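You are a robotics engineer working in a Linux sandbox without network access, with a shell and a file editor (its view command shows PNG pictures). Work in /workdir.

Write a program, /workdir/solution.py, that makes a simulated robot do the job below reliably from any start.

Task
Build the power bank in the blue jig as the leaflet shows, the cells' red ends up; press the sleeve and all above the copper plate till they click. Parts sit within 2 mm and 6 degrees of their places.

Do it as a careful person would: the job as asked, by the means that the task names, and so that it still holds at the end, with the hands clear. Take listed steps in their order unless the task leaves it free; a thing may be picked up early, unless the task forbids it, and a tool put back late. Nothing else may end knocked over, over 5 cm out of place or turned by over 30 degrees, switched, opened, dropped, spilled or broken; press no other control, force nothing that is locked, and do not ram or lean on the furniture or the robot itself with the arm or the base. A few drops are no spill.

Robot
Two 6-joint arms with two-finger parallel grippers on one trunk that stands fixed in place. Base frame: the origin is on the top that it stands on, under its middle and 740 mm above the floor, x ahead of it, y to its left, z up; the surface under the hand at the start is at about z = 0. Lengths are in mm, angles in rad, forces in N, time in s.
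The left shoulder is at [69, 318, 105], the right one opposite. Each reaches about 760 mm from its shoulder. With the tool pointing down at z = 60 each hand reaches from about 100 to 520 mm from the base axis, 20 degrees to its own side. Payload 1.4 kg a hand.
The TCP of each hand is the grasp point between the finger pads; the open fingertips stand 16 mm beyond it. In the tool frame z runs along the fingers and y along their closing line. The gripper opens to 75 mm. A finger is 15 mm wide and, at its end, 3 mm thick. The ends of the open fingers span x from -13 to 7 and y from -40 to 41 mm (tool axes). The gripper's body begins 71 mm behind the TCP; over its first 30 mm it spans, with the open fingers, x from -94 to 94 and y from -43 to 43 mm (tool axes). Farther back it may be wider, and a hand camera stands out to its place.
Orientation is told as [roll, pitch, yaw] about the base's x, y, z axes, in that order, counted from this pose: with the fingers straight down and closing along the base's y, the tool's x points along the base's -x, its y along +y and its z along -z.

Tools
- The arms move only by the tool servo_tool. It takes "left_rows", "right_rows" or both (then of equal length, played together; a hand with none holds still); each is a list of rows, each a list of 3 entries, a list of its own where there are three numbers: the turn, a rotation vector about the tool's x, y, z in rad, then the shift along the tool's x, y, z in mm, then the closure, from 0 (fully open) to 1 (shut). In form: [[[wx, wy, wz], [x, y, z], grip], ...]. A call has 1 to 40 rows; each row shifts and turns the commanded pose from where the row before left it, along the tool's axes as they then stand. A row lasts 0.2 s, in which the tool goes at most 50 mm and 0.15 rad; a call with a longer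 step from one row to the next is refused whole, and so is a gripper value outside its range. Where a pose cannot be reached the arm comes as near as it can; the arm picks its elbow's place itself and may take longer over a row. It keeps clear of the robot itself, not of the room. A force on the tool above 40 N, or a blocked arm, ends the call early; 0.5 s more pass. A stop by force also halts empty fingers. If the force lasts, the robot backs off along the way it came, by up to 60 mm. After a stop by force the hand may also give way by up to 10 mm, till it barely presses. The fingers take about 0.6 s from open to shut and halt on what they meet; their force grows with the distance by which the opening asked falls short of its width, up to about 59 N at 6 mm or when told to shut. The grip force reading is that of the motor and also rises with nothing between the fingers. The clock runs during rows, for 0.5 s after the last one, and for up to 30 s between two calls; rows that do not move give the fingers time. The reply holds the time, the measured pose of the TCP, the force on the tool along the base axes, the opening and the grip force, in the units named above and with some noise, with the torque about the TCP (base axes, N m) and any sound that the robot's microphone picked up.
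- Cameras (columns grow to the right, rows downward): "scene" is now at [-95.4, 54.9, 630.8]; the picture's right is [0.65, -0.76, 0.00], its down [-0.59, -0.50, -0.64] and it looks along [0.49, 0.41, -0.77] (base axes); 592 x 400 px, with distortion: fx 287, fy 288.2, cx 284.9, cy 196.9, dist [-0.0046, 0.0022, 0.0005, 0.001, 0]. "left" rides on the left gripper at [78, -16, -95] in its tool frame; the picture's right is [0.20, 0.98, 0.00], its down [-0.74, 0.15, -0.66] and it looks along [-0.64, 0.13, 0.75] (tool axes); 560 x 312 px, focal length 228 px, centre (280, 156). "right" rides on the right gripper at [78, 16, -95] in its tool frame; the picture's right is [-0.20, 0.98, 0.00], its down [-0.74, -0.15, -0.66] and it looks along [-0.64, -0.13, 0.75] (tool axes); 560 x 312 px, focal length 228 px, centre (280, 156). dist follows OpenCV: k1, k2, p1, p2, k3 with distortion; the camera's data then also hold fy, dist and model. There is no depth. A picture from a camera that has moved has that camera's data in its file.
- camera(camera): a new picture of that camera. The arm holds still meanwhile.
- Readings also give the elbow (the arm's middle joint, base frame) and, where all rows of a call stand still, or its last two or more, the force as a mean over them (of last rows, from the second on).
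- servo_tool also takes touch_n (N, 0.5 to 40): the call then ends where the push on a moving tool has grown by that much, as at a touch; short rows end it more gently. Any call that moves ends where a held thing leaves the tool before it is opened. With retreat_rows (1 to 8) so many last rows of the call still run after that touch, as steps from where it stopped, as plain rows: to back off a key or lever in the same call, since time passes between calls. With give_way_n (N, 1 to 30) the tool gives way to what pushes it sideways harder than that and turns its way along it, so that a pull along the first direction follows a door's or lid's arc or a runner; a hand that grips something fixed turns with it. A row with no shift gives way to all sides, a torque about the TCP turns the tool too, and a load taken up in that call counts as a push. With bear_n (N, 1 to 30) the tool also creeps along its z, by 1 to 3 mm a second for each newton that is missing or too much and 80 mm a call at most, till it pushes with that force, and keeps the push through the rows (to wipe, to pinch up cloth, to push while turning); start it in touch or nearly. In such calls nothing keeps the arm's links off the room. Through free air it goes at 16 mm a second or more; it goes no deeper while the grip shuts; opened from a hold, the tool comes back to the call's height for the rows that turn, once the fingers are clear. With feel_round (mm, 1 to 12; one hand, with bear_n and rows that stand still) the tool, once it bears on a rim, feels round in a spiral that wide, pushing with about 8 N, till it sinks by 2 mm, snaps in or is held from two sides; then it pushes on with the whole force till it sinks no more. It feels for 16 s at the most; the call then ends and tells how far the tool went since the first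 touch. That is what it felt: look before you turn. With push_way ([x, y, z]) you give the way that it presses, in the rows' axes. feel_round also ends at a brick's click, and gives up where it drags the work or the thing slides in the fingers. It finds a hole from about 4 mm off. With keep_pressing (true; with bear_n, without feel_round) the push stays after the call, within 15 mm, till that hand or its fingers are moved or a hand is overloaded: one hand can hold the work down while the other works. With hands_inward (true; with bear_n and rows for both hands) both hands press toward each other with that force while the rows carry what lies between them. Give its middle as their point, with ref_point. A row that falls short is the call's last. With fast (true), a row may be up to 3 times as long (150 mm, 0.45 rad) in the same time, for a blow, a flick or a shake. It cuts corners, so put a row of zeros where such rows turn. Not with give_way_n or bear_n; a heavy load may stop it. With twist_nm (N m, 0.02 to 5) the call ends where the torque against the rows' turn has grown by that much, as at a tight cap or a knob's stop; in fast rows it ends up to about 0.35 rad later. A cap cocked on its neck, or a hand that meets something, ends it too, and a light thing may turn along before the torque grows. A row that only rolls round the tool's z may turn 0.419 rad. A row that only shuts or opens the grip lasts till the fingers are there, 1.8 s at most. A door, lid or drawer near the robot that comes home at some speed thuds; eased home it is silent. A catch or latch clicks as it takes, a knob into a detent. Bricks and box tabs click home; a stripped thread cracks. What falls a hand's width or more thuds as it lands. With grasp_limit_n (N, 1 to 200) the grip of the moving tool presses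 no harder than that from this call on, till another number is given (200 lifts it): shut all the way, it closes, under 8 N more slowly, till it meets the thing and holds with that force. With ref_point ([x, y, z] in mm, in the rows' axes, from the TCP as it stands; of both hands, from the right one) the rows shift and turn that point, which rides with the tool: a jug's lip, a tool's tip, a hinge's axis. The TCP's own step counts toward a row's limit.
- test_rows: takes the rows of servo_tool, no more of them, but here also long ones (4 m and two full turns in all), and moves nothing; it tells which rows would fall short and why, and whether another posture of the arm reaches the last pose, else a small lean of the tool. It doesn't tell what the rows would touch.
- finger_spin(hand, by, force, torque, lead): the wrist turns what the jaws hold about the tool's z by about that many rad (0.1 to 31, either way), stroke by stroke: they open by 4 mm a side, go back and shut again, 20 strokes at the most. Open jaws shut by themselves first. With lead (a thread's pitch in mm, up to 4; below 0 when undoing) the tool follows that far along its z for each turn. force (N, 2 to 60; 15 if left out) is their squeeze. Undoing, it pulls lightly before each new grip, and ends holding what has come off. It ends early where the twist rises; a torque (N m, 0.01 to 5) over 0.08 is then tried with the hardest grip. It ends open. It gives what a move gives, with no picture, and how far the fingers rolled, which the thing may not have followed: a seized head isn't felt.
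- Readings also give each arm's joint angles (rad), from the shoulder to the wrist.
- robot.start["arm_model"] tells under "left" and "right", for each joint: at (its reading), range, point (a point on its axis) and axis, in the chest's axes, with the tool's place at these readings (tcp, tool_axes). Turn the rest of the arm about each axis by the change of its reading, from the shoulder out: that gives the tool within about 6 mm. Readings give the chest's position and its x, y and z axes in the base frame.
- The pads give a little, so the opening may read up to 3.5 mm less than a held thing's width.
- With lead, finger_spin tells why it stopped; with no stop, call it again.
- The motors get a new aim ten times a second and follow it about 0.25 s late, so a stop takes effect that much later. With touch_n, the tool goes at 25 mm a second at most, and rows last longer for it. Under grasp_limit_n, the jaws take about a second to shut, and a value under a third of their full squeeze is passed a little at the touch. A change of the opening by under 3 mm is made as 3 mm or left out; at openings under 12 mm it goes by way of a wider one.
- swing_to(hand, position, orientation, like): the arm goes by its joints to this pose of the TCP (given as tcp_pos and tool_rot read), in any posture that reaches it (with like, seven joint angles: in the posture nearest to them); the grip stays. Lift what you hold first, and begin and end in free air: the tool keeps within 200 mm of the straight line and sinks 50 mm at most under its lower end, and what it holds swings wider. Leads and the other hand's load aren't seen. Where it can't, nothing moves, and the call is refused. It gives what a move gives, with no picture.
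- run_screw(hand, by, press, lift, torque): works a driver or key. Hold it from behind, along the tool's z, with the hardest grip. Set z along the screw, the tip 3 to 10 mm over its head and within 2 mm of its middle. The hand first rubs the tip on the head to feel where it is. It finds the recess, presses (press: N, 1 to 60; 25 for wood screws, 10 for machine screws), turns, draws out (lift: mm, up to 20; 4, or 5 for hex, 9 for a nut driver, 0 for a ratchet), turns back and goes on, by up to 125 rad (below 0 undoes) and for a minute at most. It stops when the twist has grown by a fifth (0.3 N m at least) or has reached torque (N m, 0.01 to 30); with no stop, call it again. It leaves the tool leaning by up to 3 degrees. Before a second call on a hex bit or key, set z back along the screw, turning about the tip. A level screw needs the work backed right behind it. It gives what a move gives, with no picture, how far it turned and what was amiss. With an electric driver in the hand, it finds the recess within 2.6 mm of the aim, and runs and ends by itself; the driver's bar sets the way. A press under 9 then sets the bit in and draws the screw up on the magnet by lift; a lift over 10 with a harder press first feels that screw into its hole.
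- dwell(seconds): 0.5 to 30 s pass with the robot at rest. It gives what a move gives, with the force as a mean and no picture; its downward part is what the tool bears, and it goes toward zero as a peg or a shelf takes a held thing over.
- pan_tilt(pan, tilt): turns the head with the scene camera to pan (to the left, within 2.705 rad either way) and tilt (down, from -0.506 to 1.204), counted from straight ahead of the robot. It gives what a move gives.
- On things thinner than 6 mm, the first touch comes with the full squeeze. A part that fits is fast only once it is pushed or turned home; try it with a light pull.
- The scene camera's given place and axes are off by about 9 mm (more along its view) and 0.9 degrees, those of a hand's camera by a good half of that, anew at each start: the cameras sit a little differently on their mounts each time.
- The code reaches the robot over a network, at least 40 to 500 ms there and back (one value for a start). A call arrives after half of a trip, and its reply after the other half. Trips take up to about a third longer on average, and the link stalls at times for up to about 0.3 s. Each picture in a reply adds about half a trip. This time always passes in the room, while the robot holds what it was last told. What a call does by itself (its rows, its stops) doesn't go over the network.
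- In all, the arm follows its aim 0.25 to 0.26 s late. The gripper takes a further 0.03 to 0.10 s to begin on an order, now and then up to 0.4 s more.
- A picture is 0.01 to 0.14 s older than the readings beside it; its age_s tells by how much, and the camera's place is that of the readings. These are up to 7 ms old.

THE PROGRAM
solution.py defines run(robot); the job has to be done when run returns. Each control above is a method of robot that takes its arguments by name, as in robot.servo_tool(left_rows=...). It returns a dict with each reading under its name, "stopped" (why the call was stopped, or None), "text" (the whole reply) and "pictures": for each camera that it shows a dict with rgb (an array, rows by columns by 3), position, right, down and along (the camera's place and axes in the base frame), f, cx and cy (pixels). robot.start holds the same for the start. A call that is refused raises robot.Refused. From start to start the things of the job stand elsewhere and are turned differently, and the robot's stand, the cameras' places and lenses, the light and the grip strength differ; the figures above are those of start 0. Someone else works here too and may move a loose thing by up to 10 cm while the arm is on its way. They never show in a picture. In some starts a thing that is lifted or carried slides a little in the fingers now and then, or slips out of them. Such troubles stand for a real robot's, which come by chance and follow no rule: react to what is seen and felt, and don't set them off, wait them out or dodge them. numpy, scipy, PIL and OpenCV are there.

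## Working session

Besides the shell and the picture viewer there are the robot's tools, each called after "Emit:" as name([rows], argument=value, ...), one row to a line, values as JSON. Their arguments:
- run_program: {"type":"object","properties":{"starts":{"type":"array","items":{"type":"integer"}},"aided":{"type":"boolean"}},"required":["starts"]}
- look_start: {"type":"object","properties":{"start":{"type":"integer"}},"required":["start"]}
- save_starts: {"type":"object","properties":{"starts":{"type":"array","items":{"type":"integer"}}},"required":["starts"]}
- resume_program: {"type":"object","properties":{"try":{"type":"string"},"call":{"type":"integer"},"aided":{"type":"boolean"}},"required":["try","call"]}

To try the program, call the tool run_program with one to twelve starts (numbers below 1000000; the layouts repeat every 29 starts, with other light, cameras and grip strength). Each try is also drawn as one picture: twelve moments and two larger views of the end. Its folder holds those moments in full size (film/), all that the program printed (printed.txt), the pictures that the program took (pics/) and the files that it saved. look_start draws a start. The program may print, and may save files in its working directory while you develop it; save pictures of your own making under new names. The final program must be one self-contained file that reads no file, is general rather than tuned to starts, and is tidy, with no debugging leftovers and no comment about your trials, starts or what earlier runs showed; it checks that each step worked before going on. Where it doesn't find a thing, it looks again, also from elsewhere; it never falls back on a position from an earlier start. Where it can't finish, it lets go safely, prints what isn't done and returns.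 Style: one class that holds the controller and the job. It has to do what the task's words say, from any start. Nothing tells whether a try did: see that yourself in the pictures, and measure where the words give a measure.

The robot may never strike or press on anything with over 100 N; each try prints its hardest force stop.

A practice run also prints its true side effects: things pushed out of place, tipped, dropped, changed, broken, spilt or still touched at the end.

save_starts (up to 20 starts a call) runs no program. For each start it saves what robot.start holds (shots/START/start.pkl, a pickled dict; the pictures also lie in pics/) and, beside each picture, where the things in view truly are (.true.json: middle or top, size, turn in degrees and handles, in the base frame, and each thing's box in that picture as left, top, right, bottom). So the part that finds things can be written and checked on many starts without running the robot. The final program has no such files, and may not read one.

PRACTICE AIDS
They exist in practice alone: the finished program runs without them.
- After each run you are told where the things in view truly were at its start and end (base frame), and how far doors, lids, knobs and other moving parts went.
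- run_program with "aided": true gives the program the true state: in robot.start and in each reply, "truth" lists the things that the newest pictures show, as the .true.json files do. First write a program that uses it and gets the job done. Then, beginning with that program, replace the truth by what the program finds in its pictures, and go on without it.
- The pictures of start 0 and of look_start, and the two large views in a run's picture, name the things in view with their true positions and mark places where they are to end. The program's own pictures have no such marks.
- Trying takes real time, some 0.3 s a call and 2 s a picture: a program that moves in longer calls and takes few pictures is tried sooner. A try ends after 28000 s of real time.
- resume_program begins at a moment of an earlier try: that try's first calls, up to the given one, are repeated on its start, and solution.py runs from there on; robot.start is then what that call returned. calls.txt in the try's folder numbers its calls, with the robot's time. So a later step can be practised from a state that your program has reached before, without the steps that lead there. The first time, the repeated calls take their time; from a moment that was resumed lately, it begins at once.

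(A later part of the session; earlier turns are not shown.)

```bash
cd /workdir; cat > tools/lg.sh <<'E'
#!/bin/bash
# lg.sh RUN FROM TO [extra grep -v]   (FROM/TO: regex)
awk -v a="$2" -v b="$3" '$0~a{f=1} f{print} f&&$0~b{exit}' runs/$1*/log.txt | grep -v "PIC\|  sight\|guess\|grasp_limit${4:+\|$4}" | sed 's/np.float64//g; s/  */ /g; s/\[ /[/g' | cut -c1-${W:-170}
E
chmod +x tools/lg.sh; tools/lg.sh 018_start29 surveyed "built cell$" "spot\|stack\|aimed"; tools/lg.sh 018_start29 "PLAN sleeve" "built board" "spot\|stack\|aimed"
```

```text
== MARK 66 surveyed cpu 39 wall 211
PLAN bottom cap left 5.9 [367.5 407.66 -0.29] [0. 0. -1.] 73
 at grasp [-0.23 -0. 0.46] [-0.06 0.04 -0.18 0.1 -0.07 -0.22]
 load bottom cap 0.53 0.52 678 [-0.38 0.75 -0.17 0.84 0.38 -0.15] wide 0.51 [-0.07 2.71 0. 1.22 0.24 0.63]
 load bottom cap 0.52 0.5 680 [-0.24 0.37 -0.06 0.94 0.36 -0.38] wide 0.53 [-0.06 2.67 0.14 1.35 0.19 0.59]
 rub 1 [-0.24 -0.77 -0.64 -3.93]
 down 0.0 [-0.24 0.1 0.09 -0.61 -0.76 0.01]
 check 0.63 0.61 686 [-0.69 0.78 0.37 0.43 -0.36 0.34]
 check 0.63 0.61 687 [-0.73 0.69 0.39 0.43 -0.39 0.4 ]
== MARK 85 built bottom cap cpu 42 wall 244
PLAN spring plate left 6.63 [271.84 269.36 17.1 ] [0. 0. -1.] 62
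 at grasp [-0.41 -0.89 -0.53] [-0.14 0.04 0.04 -0.07 -0.09 -0.06]
 load spring plate 0.63 0.35 277 [0.49 0.01 -0.27 -0.24 0.38 -0.5 ] wide 0.35 [0.54 0.01 -0.28 -0.14 0.37 -0.68]
 load spring plate 0.65 0.37 277 [0.46 0.07 -0.31 -0.23 0.37 -0.51] wide 0.37 [0.55 -0.11 -0.29 -0.05 0.31 -0.96]
 rub 1 [-0.01 0.86 -1.52 -0.77]
 rub 3.5 [-0.39 1.07 -1.08 -0.92]
 rub 5.5 [-0.45 1.15 -1.46 -0.8 ]
 rub 7 [-0.55 1.61 -1.43 -0.49]
 rub 8 [-0.38 1.54 -1.23 -0.55]
 rub 6 [-0.67 1.62 -1.23 -0.5 ]
 rub 4 [-0.4 1.05 -1.18 -0.94]
 rub 2 [-0.12 0.57 -0.93 -1.09]
 rub 0 [-0.29 0.68 -1.01 -1.06]
 down 5.0 [-0.07 -0.24 0.1 -0.16 -0.35 6.8 ]
 check 0.59 0.46 304 [0.07 -0.34 0.26 0.17 -0.37 1.31]
 check 0.45 0.33 300 [3.79 -0.47 -0.92 0.8 -0.19 3.36]
== MARK 113 built spring plate cpu 44 wall 293
PLAN cell frame left 5.46 [368.02 498.22 -0.14] [0. 0. -1.] 62.3
 NEW cell 82 0.13 [442.72 687.5 32.44] 1.0 [('cell', 63)]
 at grasp [0.77 0.02 1.15] [-0.03 0.15 -0.09 -0.02 0.12 0.05]
 load cell frame 0.83 0.81 526 [0.1 0.24 -0.26 0.49 0.39 -0.56] wide 0.8 [0.1 0.27 -0.26 0.54 0.38 -0.63]
 load cell frame 0.79 0.78 526 [0.16 0.24 -0.26 0.51 0.36 -0.58] wide 0.79 [0.16 0.27 -0.26 0.56 0.35 -0.66]
 rub 1 [-0.19 -0.26 -0.19 -3.69]
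 down 0.0 [0.35 -0.28 0.02 -0.73 0.54 2.43]
 check 0.74 0.74 619 [0.05 -0.03 0.35 -1.07 0.1 0.48]
 check 0.74 0.74 616 [0.01 -0.04 0.36 -1.04 -0.01 0.68]
== MARK 132 built cell frame cpu 47 wall 323
PLAN cell left 4.55 [152.56 399.19 0.02] [0.14 0. -0.99] 35.3
 at grasp [-0.5 0.3 1.19] [0.11 -0.14 0.04 -0.16 -0.11 -0.05]
 load cell 0.68 0.63 121 [-0.46 -0.45 0.08 0.97 0.73 0.06] wide 0.65 [-0.55 -1.59 0.09 3.27 0.35 -2.74]
 load cell 0.68 0.66 118 [-0.48 -0.05 0.1 0.93 0.75 0.13] wide 0.66 [-0.5 -0.38 0.09 1.57 0.65 -0.64]
 rub 1 [-0.43 0.83 -0.41 -2.44]
 down 0.0 [0.03 -0.03 -0.05 -0.22 0.75 -1.04]
 check 0.7 0.7 114 [0.62 -0.68 -0.04 -0.1 -0.73 1.23]
 check 0.29 0.03 153 [-0.62 0.21 0.11 0.27 -0.73 33.59]
== MARK 149 built cell cpu 49 wall 346
PLAN cell left 5.91 [151.77 510.13 0.09] [0.14 0. -0.99] 35.3
 at grasp [-0.25 -0.69 0.26] [0.28 -0.05 -0.05 -0.01 -0.03 0.06]
 load cell 0.62 0.59 115 [0.14 0.79 -0.04 0.78 0.55 -0.53] wide 0.62 [0.04 -0.03 0.01 3.48 0.08 -3.82]
 load cell 0.68 0.26 114 [-0.25 -0.28 -0. 0.53 0.5 -0.58] wide 0.29 [-0.39 -2.05 0.02 3.93 0.02 -4.71]
 rub 1 [0.02 0.91 0.49 -4.65]
 down 0.0 [0.05 -0.1 0.05 -0.31 0.31 -0.97]
 check 0.62 0.62 114 [0.35 -1.08 0.07 -1.26 0.29 1.94]
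 check 0.39 0.06 150 [-0.41 2.11 -0.2 -1.67 -0.11 37.35]
== MARK 167 built cell cpu 51 wall 372
PLAN cell left 8.0 [348.86 594.53 -0.07] [0.14 0. -0.99] 35.3
 NEW cell 88 0.12 [458.68 704.97 8.9 ] 0.0 []
 at grasp [0.88 -0.39 -0.97] [0.24 -0.05 0.27 -0.24 0.03 0.15]
 load cell 0.53 0.21 113 [0.2 0.03 -0.03 0.19 0.34 -0.31] wide 0.21 [0.2 -0.89 -0.03 1.89 0.08 -2.52]
 load cell 0.57 0.22 110 [0.47 -0.34 -0.04 0.32 0.38 -0.75] wide 0.22 [0.37 -1.66 -0.03 3.01 -0.03 -4.05]
 rub 1 [0.13 -0.96 -1. -4.22]
 down 10.0 [-0.26 0.04 0.08 -0.59 -0.6 11.16]
 check 0.61 0.61 113 [1.53 0.5 -0.16 0.88 -1. 2.32]
 check 0.32 0.03 145 [2.24 0.38 -0.04 0.59 -0.32 35.24]
== MARK 184 built cell cpu 53 wall 397
PLAN cell left 8.25 [96.21 574.98 0.29] [0.14 0. -0.99] 35.3
 at grasp [1.1 0.3 0.77] [0.15 0.01 -0.13 -0.01 0.09 0.05]
 load cell 0.52 0.21 113 [-0.03 0.08 -0.01 0.37 0.68 -0.14] wide 0.53 [0.16 -1.21 -0.04 2.66 0.3 -3.11]
 SLID
 load cell 0.55 0.55 112 [-0.17 -0.15 0.05 0.05 0.11 -0.44] wide 0.5 [-0.32 -1.15 0.03 1.98 -0.25 -2.92]
 rub 1 [0.26 -0.48 0.48 -4.33]
 down 14.0 [-0.03 -0.26 0.21 -0.88 0.01 15.16]
 check 0.57 0.57 115 [1.04 -0.36 0.02 -0.99 -0.66 2.26]
 check 0.28 0.04 160 [-0.09 0.41 0.24 -0.37 -0.68 35.18]
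== MARK 201 built cell cpu 56 wall 424
PLAN cell left 8.07 [401.37 610.77 -0.26] [0.28 0. -0.96] 35.3
 NEW cell 92 0.13 [455.33 708.13 8.91] 0.0 [('cell', 88)]
 at grasp [0.22 1.5 0.88] [0.18 0. -0.24 0.03 0.03 0.03]
 load cell 0.55 0.21 121 [-0.05 0.92 0.03 -0.39 0.4 -0.38] wide 0.22 [-0.01 0.03 0.02 0.81 0.32 -1.82]
 load cell 0.53 0.21 121 [0.07 0.45 0.01 0.01 0.48 -0.46] wide 0.12 [0.94 -5.59 -0.2 8.45 0.07 -11.13]
 rub 1 [0.06 -0.73 0.1 -4.43]
 down 0.0 [-0.03 0.09 -0.07 -0.45 0.01 -0.07]
 check 0.69 0.69 116 [2.08 -0.9 0.26 1.46 -0.79 2.34]
 check 0.37 0.04 152 [5.45 -2.68 -0.29 1.56 -0.03 34.81]
== MARK 219 built cell cpu 58 wall 452
PLAN cell left 10.88 [392.3 658.84 -0.11] [0.28 0. -0.96] 35.3
 NEW cell 94 0.09 [442.01 687.71 32.48] 1.0 []
 at grasp [-0.72 -0.12 -0.82] [0.16 -0.24 -0.25 -0.02 0.01 -0.13]
 load cell 0.55 0.22 118 [0.48 0.55 -0.13 -0.4 0.47 -0.7 ] wide 0.11 [-0.04 -5.34 0. 2.81 0.03 -4.47]
 load cell 0.65 0.26 117 [0.58 0.17 -0.11 -0.28 0.42 -0.87] wide 0.19 [0.4 -4.17 -0.1 5.8 -0.34 -7.6 ]
 rub 1 [0.02 0.39 -0.84 -4.48]
 down 12.0 [0.37 0.13 0.19 -0.13 0.66 13.22]
 check 0.6 0.6 115 [0.45 -1.49 -0.56 -1.31 -0.24 2.2 ]
 check 0.33 0.02 158 [0.31 -1.86 -0.22 -0.23 -0.24 35.02]
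== MARK 236 built cell cpu 61 wall 480
PLAN cell left 9.22 [121.1 749.82 0.31] [0.14 0. -0.99] 35.3
 at grasp [-0.24 -0.29 -1.14] [0.21 -0.2 -0.38 0.15 -0.08 -0.04]
 load cell 0.58 0.22 111 [0.29 0.39 -0.07 0.1 1.09 -0.73] wide 0.24 [-0.05 -2.56 -0.03 5.6 0.17 -7.36]
 load cell 0.51 0.2 112 [0.04 1.1 -0.01 0.16 0.84 -0.56] wide 0.2 [0.1 -0.72 -0.02 3.48 0.31 -4.97]
 rub 1 [0.1 0.48 0.47 -4. ]
 down 0.0 [-0.37 -0.37 0.02 1.02 -0.69 -0.93]
 check 0.67 0.62 101 [-0.73 0.06 -0.24 -1.23 -0.23 1.88]
 check 0.24 0.02 134 [-0.18 -0.11 -0.01 -0.63 -0.07 36.48]
== MARK 253 built cell cpu 63 wall 508
explore left 109.19 105.03 ['cell'] [('cell', 0.23), ('cell', 0.09)]
 NEW cell 99 0.33 [441.73 687.32 32.46] 1.0 [('cell', 94)]
explore left 107.25 99.27 ['cell'] [('cell', 0.05), ('cell', 0.33)]
PLAN cell left 13.21 [441.88 686.78 0.06] [0.41 0. -0.91] 35.3
 at grasp [0.13 0.94 1.25] [0.04 -0.32 0.2 -0.23 -0.09 0.02]
 load cell 0.52 0.11 122 [0.07 0.59 -0.02 -0.21 0.46 -0.54] wide 0.11 [0.28 -0.22 -0.11 0.84 0.36 -1.81]
 load cell 0.41 0.08 120 [0.19 0.59 -0.08 -0.33 0.47 -0.58] wide 0.08 [0.24 -2.9 -0.1 3.64 0.15 -5.03]
 rub 1 [-0.09 -0.29 -1.04 -4.95]
 down 7.0 [0.04 0.06 -0.21 0.59 0.38 5.17]
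 check 0.47 0.38 116 [1.46 -1.96 -0.38 -0.58 0.07 2.75]
 check 0.24 0.04 144 [1.92 -1.61 -0.09 -0.17 0.59 34.95]
== MARK 274 built cell cpu 67 wall 549
PLAN sleeve left 9.98 [464.51 578.61 -0.34] [0.28 0. -0.96] 73
 at grasp [-0.02 1.13 -0.45] [0.08 0. -0.48 0.08 -0.07 -0.02]
 load sleeve 0.44 0.39 548 [0.32 -0.59 0.1 -0.11 0.49 -0.19] wide 0.4 [-0.08 4.85 0.32 -2.17 -0. 5.34]
 load sleeve 0.46 0.42 544 [-0.01 -0.56 0.11 -0.01 0.59 -0.27] wide 0.42 [-0. -0.57 0.13 0.01 0.58 -0.31]
 rub 1 [-0.19 0.42 0.44 -0.73]
 rub 3.5 [-0.07 1.27 0.18 -1.43]
 rub 5.5 [-0.15 2.95 0.05 -1.31]
 rub 7 [-0.55 3.26 0.57 -1.32]
 rub 8 [-0.32 3.45 0.37 -1.21]
 rub 6 [-0.56 3.06 1.06 -1.24]
 rub 4 [0. 2.94 1.49 -1.09]
 rub 2 [-0.2 2.28 2.06 -0.72]
 rub 0 [-0.2 2.06 1.55 -0.5 ]
 down 0.0 [0.49 -0.63 -0.09 1.05 1.16 3.72]
 press 8 [0.15 0.28 -0.21 -0.72 -0.47 -0.58] [-0.4, -1.2, 6.3] 0
 press 14 [-0.1 0.52 -0.23 -1.38 -0.48 -1.4 ] [1.0, -1.8, 12.6] 0
 press 20 [-0.11 0.74 -0.16 -1.77 -0.58 -1.86] [0.6, -1.9, 19.4] 0
 press 25 [-0.38 1.35 -0.3 -3.13 -1.16 -4.62] [1.9, -0.7, 22.3] 0
 press 30 [-0.53 1.83 -0.2 -4.79 -1.76 -5.82] [-0.1, -3.0, 24.2] 0
 load sleeve 0.47 0.43 543 [-0.02 -0.54 0.11 0.1 0.55 -0.53] wide 0.43 [-0.02 -0.56 0.21 0.18 0.45 -0.68]
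 rub 1 [-0.17 0.99 -0.15 -0.4 ]
 rub 3.5 [-0.25 1.11 0.57 -0.9 ]
 rub 5.5 [-0.66 2.19 0.63 -1.05]
 rub 7 [-0.5 3.16 0.24 -0.79]
 rub 8 [-0.4 3.36 -0.13 -1.08]
 rub 6 [-0.49 2.8 1.52 -0.96]
 rub 4 [-0.85 1.46 0.72 -0.87]
 rub 2 [-0.37 1.72 1.65 -0.88]
 rub 0 [-0.21 1.29 1.02 -0.51]
 down 0.0 [0.51 -0.7 -0.03 0.68 1.29 3.54]
 press 8 [0.1 0.17 -0.07 -0.51 -0.38 -0.29] [0.0, 0.1, 7.0] 0
 press 14 [-0.07 0.14 -0.06 -1.07 0.18 -0.67] [2.6, -1.6, 14.8] 0
 press 20 [0.03 0.26 -0.03 -1.57 0.09 -1.06] [2.2, 0.4, 19.4] 0
 press 25 [-0.43 1.08 -0.03 -3.31 -0.9 -3.86] [2.4, -1.5, 21.9] 0
 press 30 [-0.56 1.45 -0.03 -4.2 -1.68 -5.28] [1.6, -1.1, 25.3] 0
 load sleeve 0.47 0.42 543 [-0.01 -0.46 0.07 0.08 0.56 -0.49] wide 0.41 [-0.01 -0.5 0.26 0.19 0.39 -0.71]
 rub 1 [-0.17 1.24 0.38 -0.52]
 rub 3.5 [-0.16 1.94 1.31 -0.94]
 rub 5.5 [-0.4 2.62 1.45 -1.03]
 rub 7 [-0.84 2.39 -0.06 -1.24]
 rub 8 [-0.69 3.46 -0.24 -1.52]
 rub 6 [-0.81 2.83 1.49 -0.97]
 rub 4 [-0.49 2.43 2.23 -0.8 ]
 rub 2 [-0.22 2.22 2.09 -0.67]
 rub 0 [-0.35 1.35 2.36 -0.61]
 down 0.0 [0.58 -0.66 -0.29 0.48 1.46 3.56]
 press 8 [0.1 0.17 -0.12 -0.62 -0.68 -0.19] [-0.9, -1.1, 7.9] 0
 press 14 [-0.13 0.25 -0.08 -0.68 -0.29 -0.94] [1.5, -3.6, 13.7] 0
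 press 20 [-0.09 0.53 0. -1.47 -0.4 -1. ] [2.3, -0.5, 19.1] 0
 press 25 [-0.49 1.35 -0.12 -3.12 -1.47 -4.6 ] [2.0, 1.6, 22.8] 0
 press 30 [-0.61 1.5 -0.18 -4.2 -1.97 -5.46] [1.9, 0.4, 21.9] 0
 check 0.41 0.38 595 [0.66 1.35 -0.23 1.94 0.74 5.02]
 check 0.41 0.38 595 [0.64 1.22 -0.16 2.1 0.6 5.2 ]
== MARK 344 built sleeve cpu 71 wall 743
PLAN copper plate left 6.15 [350.07 266.7 16.4 ] [0. 0. -1.] 61.7
 at grasp [1.07 0.33 0.67] [-0.09 0.27 -0.29 -0.13 -0.04 0.21]
 load copper plate 0.67 0.65 454 [0.2 0.1 -0.04 -0.9 0.29 -0.38] wide 0.65 [0.19 0.11 -0.05 -0.9 0.29 -0.39]
 load copper plate 0.69 0.68 454 [0.19 0.14 -0.04 -0.86 0.29 -0.4 ] wide 0.68 [0.19 0.15 -0.04 -0.85 0.28 -0.43]
 rub 1 [-0.18 1.08 0.34 2.21]
 rub 3.5 [-0.19 1.64 -0.46 2.15]
 rub 5.5 [-0.12 3.39 -2.48 2.24]
 rub 7 [-0.31 0.4 -3.33 -1.15]
 rub 8 [-0.4 -2.37 -3.04 -3.17]
 down 1.0 [-0.04 0.59 -0.16 -3.37 -1.35 1.92]
 check 0.67 0.66 512 [-0.26 0.12 -0.33 -0.74 -1.57 1.28]
 check 0.67 0.65 511 [-0.35 0.22 -0.32 -0.73 -1.65 1.44]
== MARK 367 built copper plate cpu 72 wall 812
PLAN board left 6.7 [428.1 264.2 16.17] [0. 0. -1.] 57
 at grasp [-0.24 -0.2 0.59] [-0.11 0.1 -0.14 0.02 0.15 0.14]
 load board 0.64 0.1 467 [0.05 0.26 -0.15 -0.36 0.51 -0.26] wide 0.1 [0.06 0.27 -0.15 -0.33 0.5 -0.31]
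 load board 0.61 0.09 467 [0.02 0.1 -0.08 -0.43 0.54 -0.18] wide 0.09 [0.02 0.17 -0.09 -0.4 0.54 -0.23]
 rub 1 [0.34 0.84 1.69 1.38]
 rub 3.5 [-0.08 4. 0.76 1.39]
 rub 5.5 [-0.1 7.61 1.88 1.49]
 rub 7 [-0.07 7.12 -0.46 -0.08]
 rub 8 [-0.16 6.44 -0.74 -0. ]
 rub 6 [-0.16 3.82 -0.38 -0.07]
 rub 4 [-0.15 1.77 -1. -0.24]
 rub 2 [0.01 1.21 0.15 -0.08]
 rub 0 [0.06 0.51 -0.08 -0.43]
 down 0.0 [-0.04 -0.37 0.23 0.48 0.65 2.1 ]
 press 8 [0.08 0.39 -0.11 -0.76 1.49 -1.17] [-0.5, -1.1, 6.0] 0
 press 14 [0.14 0.4 -0.05 -0.96 1.58 -1.67] [-0.5, -1.2, 12.5] 0
 #393 l n=3 {} pos [260.9, 420.7, 102.3] F [1.2, 0.7, 16.0] op 38.9 {'heard': 'snap'}
 press 20 [0.18 0.57 -0.05 -0.96 1.99 -3.06] [1.2, 0.7, 16.0] 0
 press 25 [0.24 0.57 0.01 -1.45 2.17 -3.47] [0.0, -0.3, 21.6] 0
 press 30 [-0.08 1.17 0.03 -2.19 1.9 -6.05] [-0.7, -0.9, 24.3] 0
 load board 0.6 0.11 466 [-0.12 0.57 -0.1 -0.08 0.54 -0.54] wide 0.1 [-0.15 1.06 -0.1 0.26 0.49 -0.9 ]
 rub 1 [-0.2 0.58 -0.79 -1.22]
 rub 3.5 [-0.19 1.77 -1.24 -1.16]
 rub 5.5 [-0.31 3.29 -0.63 -1.02]
 rub 7 [-0.51 2.82 -1.38 -1.22]
 rub 8 [-0.29 4.1 -0.99 -0.55]
 rub 6 [-0.32 2.79 -1.25 -1.16]
 rub 4 [-0.42 1.65 -0.75 -1.3 ]
 rub 2 [-0.31 0.59 -0.78 -1.21]
 rub 0 [-0.21 0.08 -1.2 -1.24]
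 down 0.0 [-0.15 -0.03 -0.03 -0.24 -0.41 0.79]
 press 8 [0.22 0.13 -0.12 -0.21 0.69 -0.92] [-1.1, -1.2, 7.8] 0
 press 14 [0.1 0.11 0. -0.36 1.88 -1.3 ] [-0.8, -1.3, 12.1] 0
 press 20 [0.1 0.16 -0.05 -0.45 2.08 -1.79] [-1.2, -0.7, 17.8] 0
 press 25 [0.2 0.29 -0.28 -0.2 1.21 -2.2 ] [-0.6, -1.0, 21.7] 0
 press 30 [-0.13 0.88 -0.03 -1.31 1.81 -5.38] [0.7, -0.5, 24.4] 0
 load board 0.59 0.09 468 [-0.11 0.63 -0.13 -0.05 0.52 -0.58] wide 0.09 [-0.15 1.02 -0.14 0.39 0.44 -1.15]
 rub 1 [0.09 0.65 -0.31 -1.53]
 rub 3.5 [-0.14 2.07 -0.98 -1.38]
 rub 5.5 [-0.37 3.52 -0.93 -1.16]
 rub 7 [-0.41 3.92 -1.3 -1.21]
 rub 8 [-0.29 3.71 -1.5 -1.2 ]
 rub 6 [-0.42 3.52 -1.41 -1.23]
 rub 4 [-0.24 1.6 -0.66 -1.41]
 rub 2 [-0.02 1.03 -0.5 -1.33]
 rub 0 [-0.03 0.53 -0.32 -1.26]
 down 0.0 [-0.17 -0.42 -0.03 -0.04 -0.76 0.54]
 press 8 [0.26 0.24 -0. -0.79 1.08 -0.71] [-3.1, -3.2, 4.9] 0
 press 14 [0.25 0.41 -0.11 -0.59 1.39 -1.19] [-0.8, -0.6, 12.0] 0
 press 20 [0.37 0.3 -0. -1.37 2.15 -1.72] [0.2, -0.5, 18.9] 0
 press 25 [0.24 0.58 -0.1 -0.87 1.6 -3.37] [-1.6, -0.8, 19.9] 0
 press 30 [0.04 0.95 0.03 -2.31 1.69 -5.39] [-0.3, 0.6, 25.5] 0
 check 0.66 0.16 499 [-0.88 0.04 0.19 -0.01 -0.35 1.67]
 check 0.66 0.16 501 [-0.89 0.06 0.19 0. -0.4 1.75]
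== MARK 439 built board cpu 76 wall 1078
SHIFT button [121.81 160.02 6.59] ('left', (9.935282632379746), array([149.39, 531.69, 0.87]), (0.984807753012208), array([0.77, 0. , -0.64]))
 rival 0.75 -1.0
 rival 0.8 1.0
 at grasp [-1.48 1.21 6.68] [-0.42 0.59 -0.54 -0.08 0.17 0.02]
SHIFT button [121.97 159.79 6.48] ('right', (15.605056496279675), array([165. , 231.53, 0.87]), (0.984807753012208), array([0.77, 0. , -0.64]))
 rival 0.78 1.0
explore right 97.67 232.19 ['button'] []
explore right 37.99 150.64 ['button'] []
 NEW button 104 0.43 [65.71 120.18 5.17] 0.0 []
explore right 122.5 117.79 ['button'] [('button', 0.43)]
SHIFT button [58.91 121.57 5.44] ('left', (11.343348096112665), array([149.39, 531.69, 0.87]), (0.984807753012208), array([0.77, 0. , -0.64]))
 rival 0.81 -1.0
 rival 0.73 -1.0
 at grasp [-0.25 -0.04 7.18] [-0.44 0.56 -0.25 -0.18 0.15 -0.23]
SHIFT button [58.91 121.42 5.4 ] ('left', (10.38286283289431), array([149.39, 531.69, 0.87]), (0.984807753012208), array([0.77, 0. , -0.64]))
 rival 0.72 1.0
 rival 0.8 1.0
 at grasp [-1.23 -0.89 10.11] [-0.97 0.59 0.09 -0.55 0.22 -0.31]
SHIFT button [58.97 121.32 5.43] ('left', (11.888041310360695), array([165. , 306.53, 0.87]), (0.984807753012208), array([-0.77, 0. , -0.64]))
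 rival 0.62 1.0
 rival 0.81 -1.0
 at grasp [-0.04 -0.42 0.41] [-0.63 0.2 -0.15 -0.41 0.15 -0.54]
 load button 0.67 0.31 7 [0.05 0.3 0.06 -0.26 0.53 -0.12] wide 0.96 [-0.03 12.55 -0.03 0.42 0.73 1.68]
 SLID
 put [2.49 12.34 -0.1 1.72 -0.14 84.07]
SHIFT button [72.09 119.06 5. ] ('left', (11.95753693003342), array([165. , 306.53, 0.87]), (0.984807753012208), array([-0.77, 0. , -0.64]))
 rival 0.62 -1.0
 rival 0.69 1.0
 at grasp [-0.37 -0.99 2.8 ] [-0.67 0.2 0.35 -0.98 0.12 -0.75]
 load button 0.52 0.24 7 [0.08 2.67 0.16 -2.85 0.34 -0.98] wide 0.89 [-0.09 11.39 -0.04 -0.39 0.77 -2.68]
 SLID
 put [2.55 11.03 -0.02 -0.3 1. 88.94]
 #506 l n=1 {} pos [44.2, 110.0, 106.5] F [-0.3, -0.8, 1.0] op 26.5 {'heard': 'thud'}
SHIFT button [69.32 118.93 5. ] ('left', (13.227137591800542), array([167.07, 306.55, 1.71]), (0.9396926207859084), array([-0.84, 0. , -0.54]))
 rival 0.63 -1.0
 rival 0.65 -1.0
 at grasp [0.23 0.23 2.53] [-0.53 0.15 0.48 -0.97 0.26 -0.21]
 load button 0.65 0.3 7 [-0.01 1.17 0.06 -3.29 0.55 -1.44] wide 0.62 [-0.03 18.67 -0.01 -1.74 0.69 -0.07]
 SLID
 #521 l n=11 {} pos [166.8, 306.9, 71.4] F [-1.3, -0.6, 1.3] op 8.4 {'left hand out of reach, approached as far as the arm can': "row 8 (row 8: the arm would meet the rob
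 #522 l n=4 {} pos [166.8, 307.0, 71.4] F [0.0, -0.3, 1.4] op 8.4 {'left hand out of reach, approached as far as the arm can': "row 1 (row 1: the arm would meet the robot
 put [0.1 -0.24 -0.3 1.03 0.93 49.71]
 #524 l n=6 {} pos [167.8, 307.4, 124.3] F [0.7, -0.7, -0.5] op 16.6 {'left hand out of reach, approached as far as the arm can': 'row 3 (row 3: joint 4 at its end (1 is 
PLAN button left 3.25 [167.38 307.93 0. ] [0. 0. -1.] 27
 #526 l n=7 {} pos [167.5, 307.7, 125.1] F [0.7, 0.9, -1.3] op 26.5 {'left hand out of reach, approached as far as the arm can': 'row 1 (row 1: joint 4 at its end (1 is a
 rival 0.77 -0.23
SHIFT button [162.56 308.77 4.3 ] ('left', (9.897796417658494), array([149.39, 531.69, 0.87]), (0.984807753012208), array([0.84, 0. , -0.54]))
 #529 l n=9 {} pos [167.6, 307.6, 124.3] F [-1.7, 0.0, -0.2] op 26.5 {'left hand out of reach, approached as far as the arm can': 'row 1 (row 1: joint 4 at its end (1 is 
 rival 0.8 -1.0
 rival 0.8 -1.0
 #533 l n=2 {} pos [176.5, 303.8, 52.5] F [-4.3, 0.7, -0.4] op 26.5 {'left hand out of reach, approached as far as the arm can': "row 2 (row 2: the arm would meet the rob
 #534 l n=3 {} pos [176.3, 303.3, 52.5] F [-0.9, -0.4, 0.7] op 26.5 {'left hand out of reach, approached as far as the arm can': "row 1 (row 1: the arm would meet the rob
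 at grasp [16.16 -7.12 38.07] [1.59 2.2 3.47 -3.78 1.02 1.35]
SHIFT button [162.77 308.88 3.24] ('left', (16.030556341893433), array([149.39, 531.69, 0.87]), (0.984807753012208), array([0.84, 0. , -0.54]))
 #538 l n=6 {} pos [168.8, 311.8, 141.4] F [1.3, 1.6, 1.2] op 26.5 {'left hand out of reach, approached as far as the arm can': 'row 3 (row 3: joint 4 at its end (1 is at
 rival 0.82 -1.0
 rival 0.84 -1.0
 #542 l n=2 {} pos [188.0, 302.8, 68.8] F [-1.0, -0.5, 1.5] op 26.5 {'left hand out of reach, approached as far as the arm can': "row 2 (row 2: the arm would meet the rob
 #543 l n=3 {} pos [187.9, 302.8, 68.9] F [-0.4, -0.6, 1.4] op 26.5 {'left hand out of reach, approached as far as the arm can': "row 1 (row 1: the arm would meet the rob
 at grasp [26.67 -7.41 53.59] [1.59 4.39 5.67 -5.98 0.92 1.64]
 #546 l n=12 {} pos [215.2, 311.1, 400.0] F [-2.5, 1.6, 2.0] op 26.5 {'left hand out of reach, approached as far as the arm can': 'row 9 (row 9: joint 4 at its end (1 is 
== MARK 546 end cpu 144 wall 1319
PLAN sleeve left 9.98 [464.51 578.61 -0.34] [0.28 0. -0.96] 73
 at grasp [-0.02 1.13 -0.45] [0.08 0. -0.48 0.08 -0.07 -0.02]
 load sleeve 0.44 0.39 548 [0.32 -0.59 0.1 -0.11 0.49 -0.19] wide 0.4 [-0.08 4.85 0.32 -2.17 -0. 5.34]
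 load sleeve 0.46 0.42 544 [-0.01 -0.56 0.11 -0.01 0.59 -0.27] wide 0.42 [-0. -0.57 0.13 0.01 0.58 -0.31]
 rub 1 [-0.19 0.42 0.44 -0.73]
 rub 3.5 [-0.07 1.27 0.18 -1.43]
 rub 5.5 [-0.15 2.95 0.05 -1.31]
 rub 7 [-0.55 3.26 0.57 -1.32]
 rub 8 [-0.32 3.45 0.37 -1.21]
 rub 6 [-0.56 3.06 1.06 -1.24]
 rub 4 [0. 2.94 1.49 -1.09]
 rub 2 [-0.2 2.28 2.06 -0.72]
 rub 0 [-0.2 2.06 1.55 -0.5 ]
 down 0.0 [0.49 -0.63 -0.09 1.05 1.16 3.72]
 press 8 [0.15 0.28 -0.21 -0.72 -0.47 -0.58] [-0.4, -1.2, 6.3] 0
 press 14 [-0.1 0.52 -0.23 -1.38 -0.48 -1.4 ] [1.0, -1.8, 12.6] 0
 press 20 [-0.11 0.74 -0.16 -1.77 -0.58 -1.86] [0.6, -1.9, 19.4] 0
 press 25 [-0.38 1.35 -0.3 -3.13 -1.16 -4.62] [1.9, -0.7, 22.3] 0
 press 30 [-0.53 1.83 -0.2 -4.79 -1.76 -5.82] [-0.1, -3.0, 24.2] 0
 load sleeve 0.47 0.43 543 [-0.02 -0.54 0.11 0.1 0.55 -0.53] wide 0.43 [-0.02 -0.56 0.21 0.18 0.45 -0.68]
 rub 1 [-0.17 0.99 -0.15 -0.4 ]
 rub 3.5 [-0.25 1.11 0.57 -0.9 ]
 rub 5.5 [-0.66 2.19 0.63 -1.05]
 rub 7 [-0.5 3.16 0.24 -0.79]
 rub 8 [-0.4 3.36 -0.13 -1.08]
 rub 6 [-0.49 2.8 1.52 -0.96]
 rub 4 [-0.85 1.46 0.72 -0.87]
 rub 2 [-0.37 1.72 1.65 -0.88]
 rub 0 [-0.21 1.29 1.02 -0.51]
 down 0.0 [0.51 -0.7 -0.03 0.68 1.29 3.54]
 press 8 [0.1 0.17 -0.07 -0.51 -0.38 -0.29] [0.0, 0.1, 7.0] 0
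 press 14 [-0.07 0.14 -0.06 -1.07 0.18 -0.67] [2.6, -1.6, 14.8] 0
 press 20 [0.03 0.26 -0.03 -1.57 0.09 -1.06] [2.2, 0.4, 19.4] 0
 press 25 [-0.43 1.08 -0.03 -3.31 -0.9 -3.86] [2.4, -1.5, 21.9] 0
 press 30 [-0.56 1.45 -0.03 -4.2 -1.68 -5.28] [1.6, -1.1, 25.3] 0
 load sleeve 0.47 0.42 543 [-0.01 -0.46 0.07 0.08 0.56 -0.49] wide 0.41 [-0.01 -0.5 0.26 0.19 0.39 -0.71]
 rub 1 [-0.17 1.24 0.38 -0.52]
 rub 3.5 [-0.16 1.94 1.31 -0.94]
 rub 5.5 [-0.4 2.62 1.45 -1.03]
 rub 7 [-0.84 2.39 -0.06 -1.24]
 rub 8 [-0.69 3.46 -0.24 -1.52]
 rub 6 [-0.81 2.83 1.49 -0.97]
 rub 4 [-0.49 2.43 2.23 -0.8 ]
 rub 2 [-0.22 2.22 2.09 -0.67]
 rub 0 [-0.35 1.35 2.36 -0.61]
 down 0.0 [0.58 -0.66 -0.29 0.48 1.46 3.56]
 press 8 [0.1 0.17 -0.12 -0.62 -0.68 -0.19] [-0.9, -1.1, 7.9] 0
 press 14 [-0.13 0.25 -0.08 -0.68 -0.29 -0.94] [1.5, -3.6, 13.7] 0
 press 20 [-0.09 0.53 0. -1.47 -0.4 -1. ] [2.3, -0.5, 19.1] 0
 press 25 [-0.49 1.35 -0.12 -3.12 -1.47 -4.6 ] [2.0, 1.6, 22.8] 0
 press 30 [-0.61 1.5 -0.18 -4.2 -1.97 -5.46] [1.9, 0.4, 21.9] 0
 check 0.41 0.38 595 [0.66 1.35 -0.23 1.94 0.74 5.02]
 check 0.41 0.38 595 [0.64 1.22 -0.16 2.1 0.6 5.2 ]
== MARK 344 built sleeve cpu 71 wall 743
PLAN copper plate left 6.15 [350.07 266.7 16.4 ] [0. 0. -1.] 61.7
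 at grasp [1.07 0.33 0.67] [-0.09 0.27 -0.29 -0.13 -0.04 0.21]
 load copper plate 0.67 0.65 454 [0.2 0.1 -0.04 -0.9 0.29 -0.38] wide 0.65 [0.19 0.11 -0.05 -0.9 0.29 -0.39]
 load copper plate 0.69 0.68 454 [0.19 0.14 -0.04 -0.86 0.29 -0.4 ] wide 0.68 [0.19 0.15 -0.04 -0.85 0.28 -0.43]
 rub 1 [-0.18 1.08 0.34 2.21]
 rub 3.5 [-0.19 1.64 -0.46 2.15]
 rub 5.5 [-0.12 3.39 -2.48 2.24]
 rub 7 [-0.31 0.4 -3.33 -1.15]
 rub 8 [-0.4 -2.37 -3.04 -3.17]
 down 1.0 [-0.04 0.59 -0.16 -3.37 -1.35 1.92]
 check 0.67 0.66 512 [-0.26 0.12 -0.33 -0.74 -1.57 1.28]
 check 0.67 0.65 511 [-0.35 0.22 -0.32 -0.73 -1.65 1.44]
== MARK 367 built copper plate cpu 72 wall 812
PLAN board left 6.7 [428.1 264.2 16.17] [0. 0. -1.] 57
 at grasp [-0.24 -0.2 0.59] [-0.11 0.1 -0.14 0.02 0.15 0.14]
 load board 0.64 0.1 467 [0.05 0.26 -0.15 -0.36 0.51 -0.26] wide 0.1 [0.06 0.27 -0.15 -0.33 0.5 -0.31]
 load board 0.61 0.09 467 [0.02 0.1 -0.08 -0.43 0.54 -0.18] wide 0.09 [0.02 0.17 -0.09 -0.4 0.54 -0.23]
 rub 1 [0.34 0.84 1.69 1.38]
 rub 3.5 [-0.08 4. 0.76 1.39]
 rub 5.5 [-0.1 7.61 1.88 1.49]
 rub 7 [-0.07 7.12 -0.46 -0.08]
 rub 8 [-0.16 6.44 -0.74 -0. ]
 rub 6 [-0.16 3.82 -0.38 -0.07]
 rub 4 [-0.15 1.77 -1. -0.24]
 rub 2 [0.01 1.21 0.15 -0.08]
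 rub 0 [0.06 0.51 -0.08 -0.43]
 down 0.0 [-0.04 -0.37 0.23 0.48 0.65 2.1 ]
 press 8 [0.08 0.39 -0.11 -0.76 1.49 -1.17] [-0.5, -1.1, 6.0] 0
 press 14 [0.14 0.4 -0.05 -0.96 1.58 -1.67] [-0.5, -1.2, 12.5] 0
 #393 l n=3 {} pos [260.9, 420.7, 102.3] F [1.2, 0.7, 16.0] op 38.9 {'heard': 'snap'}
 press 20 [0.18 0.57 -0.05 -0.96 1.99 -3.06] [1.2, 0.7, 16.0] 0
 press 25 [0.24 0.57 0.01 -1.45 2.17 -3.47] [0.0, -0.3, 21.6] 0
 press 30 [-0.08 1.17 0.03 -2.19 1.9 -6.05] [-0.7, -0.9, 24.3] 0
 load board 0.6 0.11 466 [-0.12 0.57 -0.1 -0.08 0.54 -0.54] wide 0.1 [-0.15 1.06 -0.1 0.26 0.49 -0.9 ]
 rub 1 [-0.2 0.58 -0.79 -1.22]
 rub 3.5 [-0.19 1.77 -1.24 -1.16]
 rub 5.5 [-0.31 3.29 -0.63 -1.02]
 rub 7 [-0.51 2.82 -1.38 -1.22]
 rub 8 [-0.29 4.1 -0.99 -0.55]
 rub 6 [-0.32 2.79 -1.25 -1.16]
 rub 4 [-0.42 1.65 -0.75 -1.3 ]
 rub 2 [-0.31 0.59 -0.78 -1.21]
 rub 0 [-0.21 0.08 -1.2 -1.24]
 down 0.0 [-0.15 -0.03 -0.03 -0.24 -0.41 0.79]
 press 8 [0.22 0.13 -0.12 -0.21 0.69 -0.92] [-1.1, -1.2, 7.8] 0
 press 14 [0.1 0.11 0. -0.36 1.88 -1.3 ] [-0.8, -1.3, 12.1] 0
 press 20 [0.1 0.16 -0.05 -0.45 2.08 -1.79] [-1.2, -0.7, 17.8] 0
 press 25 [0.2 0.29 -0.28 -0.2 1.21 -2.2 ] [-0.6, -1.0, 21.7] 0
 press 30 [-0.13 0.88 -0.03 -1.31 1.81 -5.38] [0.7, -0.5, 24.4] 0
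 load board 0.59 0.09 468 [-0.11 0.63 -0.13 -0.05 0.52 -0.58] wide 0.09 [-0.15 1.02 -0.14 0.39 0.44 -1.15]
 rub 1 [0.09 0.65 -0.31 -1.53]
 rub 3.5 [-0.14 2.07 -0.98 -1.38]
 rub 5.5 [-0.37 3.52 -0.93 -1.16]
 rub 7 [-0.41 3.92 -1.3 -1.21]
 rub 8 [-0.29 3.71 -1.5 -1.2 ]
 rub 6 [-0.42 3.52 -1.41 -1.23]
 rub 4 [-0.24 1.6 -0.66 -1.41]
 rub 2 [-0.02 1.03 -0.5 -1.33]
 rub 0 [-0.03 0.53 -0.32 -1.26]
 down 0.0 [-0.17 -0.42 -0.03 -0.04 -0.76 0.54]
 press 8 [0.26 0.24 -0. -0.79 1.08 -0.71] [-3.1, -3.2, 4.9] 0
 press 14 [0.25 0.41 -0.11 -0.59 1.39 -1.19] [-0.8, -0.6, 12.0] 0
 press 20 [0.37 0.3 -0. -1.37 2.15 -1.72] [0.2, -0.5, 18.9] 0
 press 25 [0.24 0.58 -0.1 -0.87 1.6 -3.37] [-1.6, -0.8, 19.9] 0
 press 30 [0.04 0.95 0.03 -2.31 1.69 -5.39] [-0.3, 0.6, 25.5] 0
 check 0.66 0.16 499 [-0.88 0.04 0.19 -0.01 -0.35 1.67]
 check 0.66 0.16 501 [-0.89 0.06 0.19 0. -0.4 1.75]
== MARK 439 built board cpu 76 wall 1078
```

```bash
cd /workdir && W=150 tools/lg.sh 018_start31 "PLAN spring" "zzz" "stack\|aimed\|load" | head -50; grep -n "heard" runs/018_start32/log.txt | cut -c1-140
```

```text
PLAN spring plate right 8.01 [244.39 -181.68 16.3 ] [0. 0. -1.] 62
 spot spring plate 0.74 1.0 [-0.02 -0.15 0.06 1.16 -0.22 0.66]
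 spot spring plate 0.48 1.0 [-0.04 -0.17 -0.08 1.31 -0.78 0.92]
 at grasp [-0.18 -0.65 -0.21] [0.12 -0. -0.08 -0.05 -0.38 0.26]
 rub 1 [0.16 -1.07 0.81 1.24]
 rub 3.5 [-0.06 -0.11 0.3 1.03]
 rub 5.5 [0.05 1.72 0.39 1.13]
 rub 7 [0.1 4.49 -0.35 0.04]
 rub 8 [-0.19 5.31 -1.65 -0.1 ]
 rub 6 [-0.08 3.95 -1.44 -0.2 ]
 rub 4 [0.03 3.5 -1.23 -0.19]
 rub 2 [-0.31 2.98 -0.61 -0.37]
 rub 0 [-0.18 2.46 -0.31 -0.35]
 down 6.0 [-0.37 -0.61 -0.19 0.81 -0.15 7.85]
 check 0.18 0.11 283 [0.37 0.2 1.33 -1.03 0.83 1.25]
 check 0.19 0.11 302 [1.87 -0.88 0.36 0.26 -0.61 7.91]
== MARK 95 built spring plate cpu 39 wall 251
PLAN cell frame left 7.27 [358.43 309.89 -0.05] [0. 0. -1.] 62.3
 spot cell frame 0.73 1.0 [0.05 0.13 0.03 -0.35 -0.45 -1. ]
 spot cell frame 0.74 1.0 [0.11 0.15 -0.14 -0.38 -1.38 -1.21]
 at grasp [1. -0.55 0.24] [0.03 0.11 -0.1 -0.05 0.08 -0.07]
 #105 l n=10 {} pos [360.3, 305.3, 116.7] F [-0.3, 0.0, 0.0] op 0.0 stopped in row 10 (left hand): the held thing left the tool; the commanded pose is
 LOST cell frame
explore left 118.73 464.45 ['cell frame'] []
explore left 65.62 366.81 ['cell frame'] []
explore right 51.17 313.59 ['cell frame'] []
explore right 52.23 269.23 ['cell frame'] []
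explore right 18.04 225.26 ['cell frame'] []
explore left 28.2 210.18 ['cell frame'] []
 NEW cell 75 0.07 [405.18 150.25 8.39] 0.0 []
explore left 17.97 185.4 ['cell frame'] []
explore left 20.65 170.39 ['cell frame'] []
explore left 17.16 153.82 ['cell frame'] []
explore left 14.97 139.02 ['cell frame'] []
explore left 11.12 127.77 ['cell frame'] []
explore left 13.07 118.93 ['cell frame'] []
explore left 12.18 107.2 ['cell frame'] []
explore left 4.15 96.38 ['cell frame'] []
explore left 4.09 92.96 ['cell frame'] []
explore left 6.32 89.75 ['cell frame'] []
 #143 l n=40 {} pos [215.2, 495.4, 196.6] F [1.3, 2.1, 1.2] op 0.0 stopped in row 32 (left hand): the arm was blocked; the commanded pose is now the m
explore right 6.61 84.67 ['cell frame'] []
explore right 5.56 79.06 ['cell frame'] []
explore left 4.9 73.95 ['cell frame'] []
explore left 2.9 70.06 ['cell frame'] []
explore left 2.74 67.64 ['cell frame'] []
explore left 3.64 65.21 ['cell frame'] []
explore left 1.23 62.06 ['cell frame'] []
explore left 1.69 61.15 ['cell frame'] []
explore left 1.76 59.77 ['cell frame'] []
1181:   #512 l n=3 {} pos [213.1, -24.5, 103.6] F [-1.5, 0.0, 17.4] op 38.7  {'heard': 'snap'}
```

View /workdir/runs/018_start32/film.png

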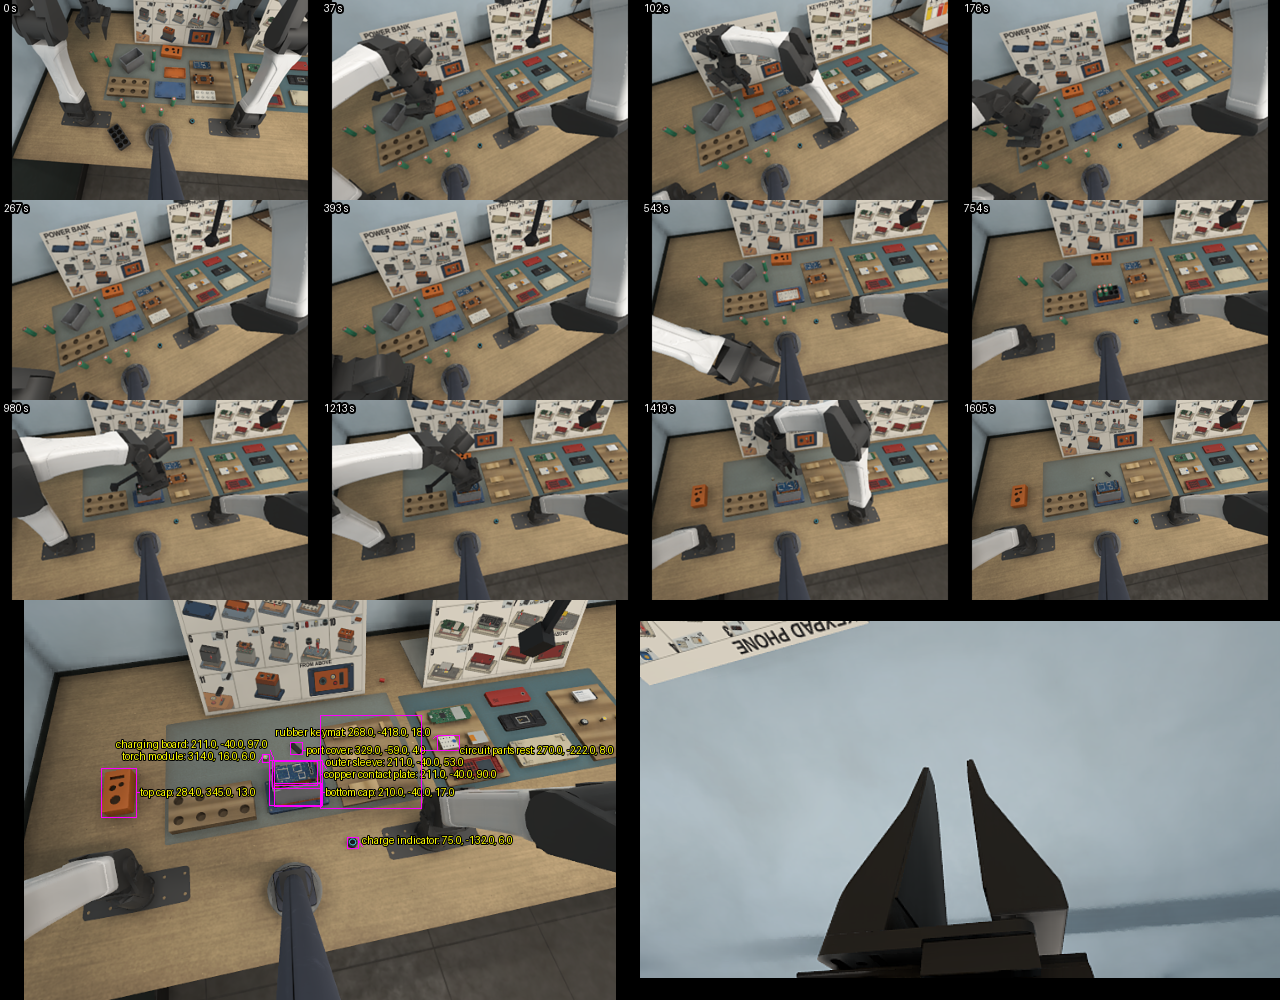

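```bash
cd /workdir && cat tools/sh.py | head -20; ls runs/018_start31/show | tr '\n' ' '; W=150 tools/lg.sh 018_start31 "PLAN spring" "built spring" | grep "load\|stack"; python tools/sh.py 018_start31 78 80 91 94 cols=2
```

```text
"""sh.py run n1 n2 ... [crop=x0,y0,x1,y1] [cols=2]: tile show pictures"""
import sys,glob,cv2,numpy as np
import os
if os.path.exists('/workdir/view/a.png'): os.remove('/workdir/view/a.png')
d=glob.glob('/workdir/runs/'+sys.argv[1]+'*')[0];crop=(250,0,900,560);cols=2;sc=1;fs=[]
for a in sys.argv[2:]:
    if a.startswith('crop='): crop=eval(a[5:])
    elif a.startswith('cols='): cols=int(a[5:])
    elif a.startswith('sc='): sc=float(a[3:])
    elif '/' in a: r,n=a.split('/');fs.append(glob.glob('/workdir/runs/'+r+'*')[0]+'/show/%03d.png'%int(n))
    else: fs.append(d+'/show/%03d.png'%int(a))
ims=[cv2.resize(cv2.imread(f)[crop[1]:crop[3],crop[0]:crop[2]],None,fx=sc,fy=sc,interpolation=cv2.INTER_AREA if sc<1 else cv2.INTER_CUBIC) for f in fs];h,w=ims[0].shape[:2]
M=np.zeros((h*((len(ims)+cols-1)//cols),w*cols,3),np.uint8)
for k,i in enumerate(ims): M[k//cols*h:k//cols*h+h,k%cols*w:k%cols*w+w]=i
cv2.imwrite('/workdir/view/a.png',M)
051.png 053.png 059.png 061.png 064.png 067.png 071.png 073.png 079.png 081.png 092.png 095.png 099.png 101.png  load spring plate 0.5 0.3 276 [0.19 0.47 0.22 1.25 0.06 -1.25] wide 0.3 [0.17 0.55 0.17 1.69 0.2 -2.03]
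 stack 0.38 438 [0.01 -0.04 0.08 0.31 -0.24 0.55] 0.38 248 [-0.01 -0. 0.11 0.38 0.16 0.16]
 load spring plate 0.5 0.3 276 [0.29 0.44 0.17 1.22 0.1 -1.25] wide 0.3 [0.19 0.6 0.17 1.66 0.19 -1.95]
 stack 0.39 537 [0.07 -0.06 -0.08 1.23 -1.44 1.23] 0.45 271 [-0.01 -0.01 -0.09 0.31 -0.12 0.42]
 stack 0.28 866 [0.03 -0.11 -0.38 -0.01 -1.26 1.65] 0.24 544 [0. -0. 0.18 -0.46 -0.07 0.01][ WARN:0@0.012] global loadsave.cpp:275 findDecoder imread_('/workdir/runs/018_start31/show/078.png'): can't open/read file: check file path/integrity
Traceback (most recent call last):
  File "/workdir/tools/sh.py", line 12, in <module>
    ims=[cv2.resize(cv2.imread(f)[crop[1]:crop[3],crop[0]:crop[2]],None,fx=sc,fy=sc,interpolation=cv2.INTER_AREA if sc<1 else cv2.INTER_CUBIC) for f in fs];h,w=ims[0].shape[:2]
                    ~~~~~~~~~~~~~^^^^^^^^^^^^^^^^^^^^^^^^^^^^^^^^^
TypeError: 'NoneType' object is not subscriptable
```

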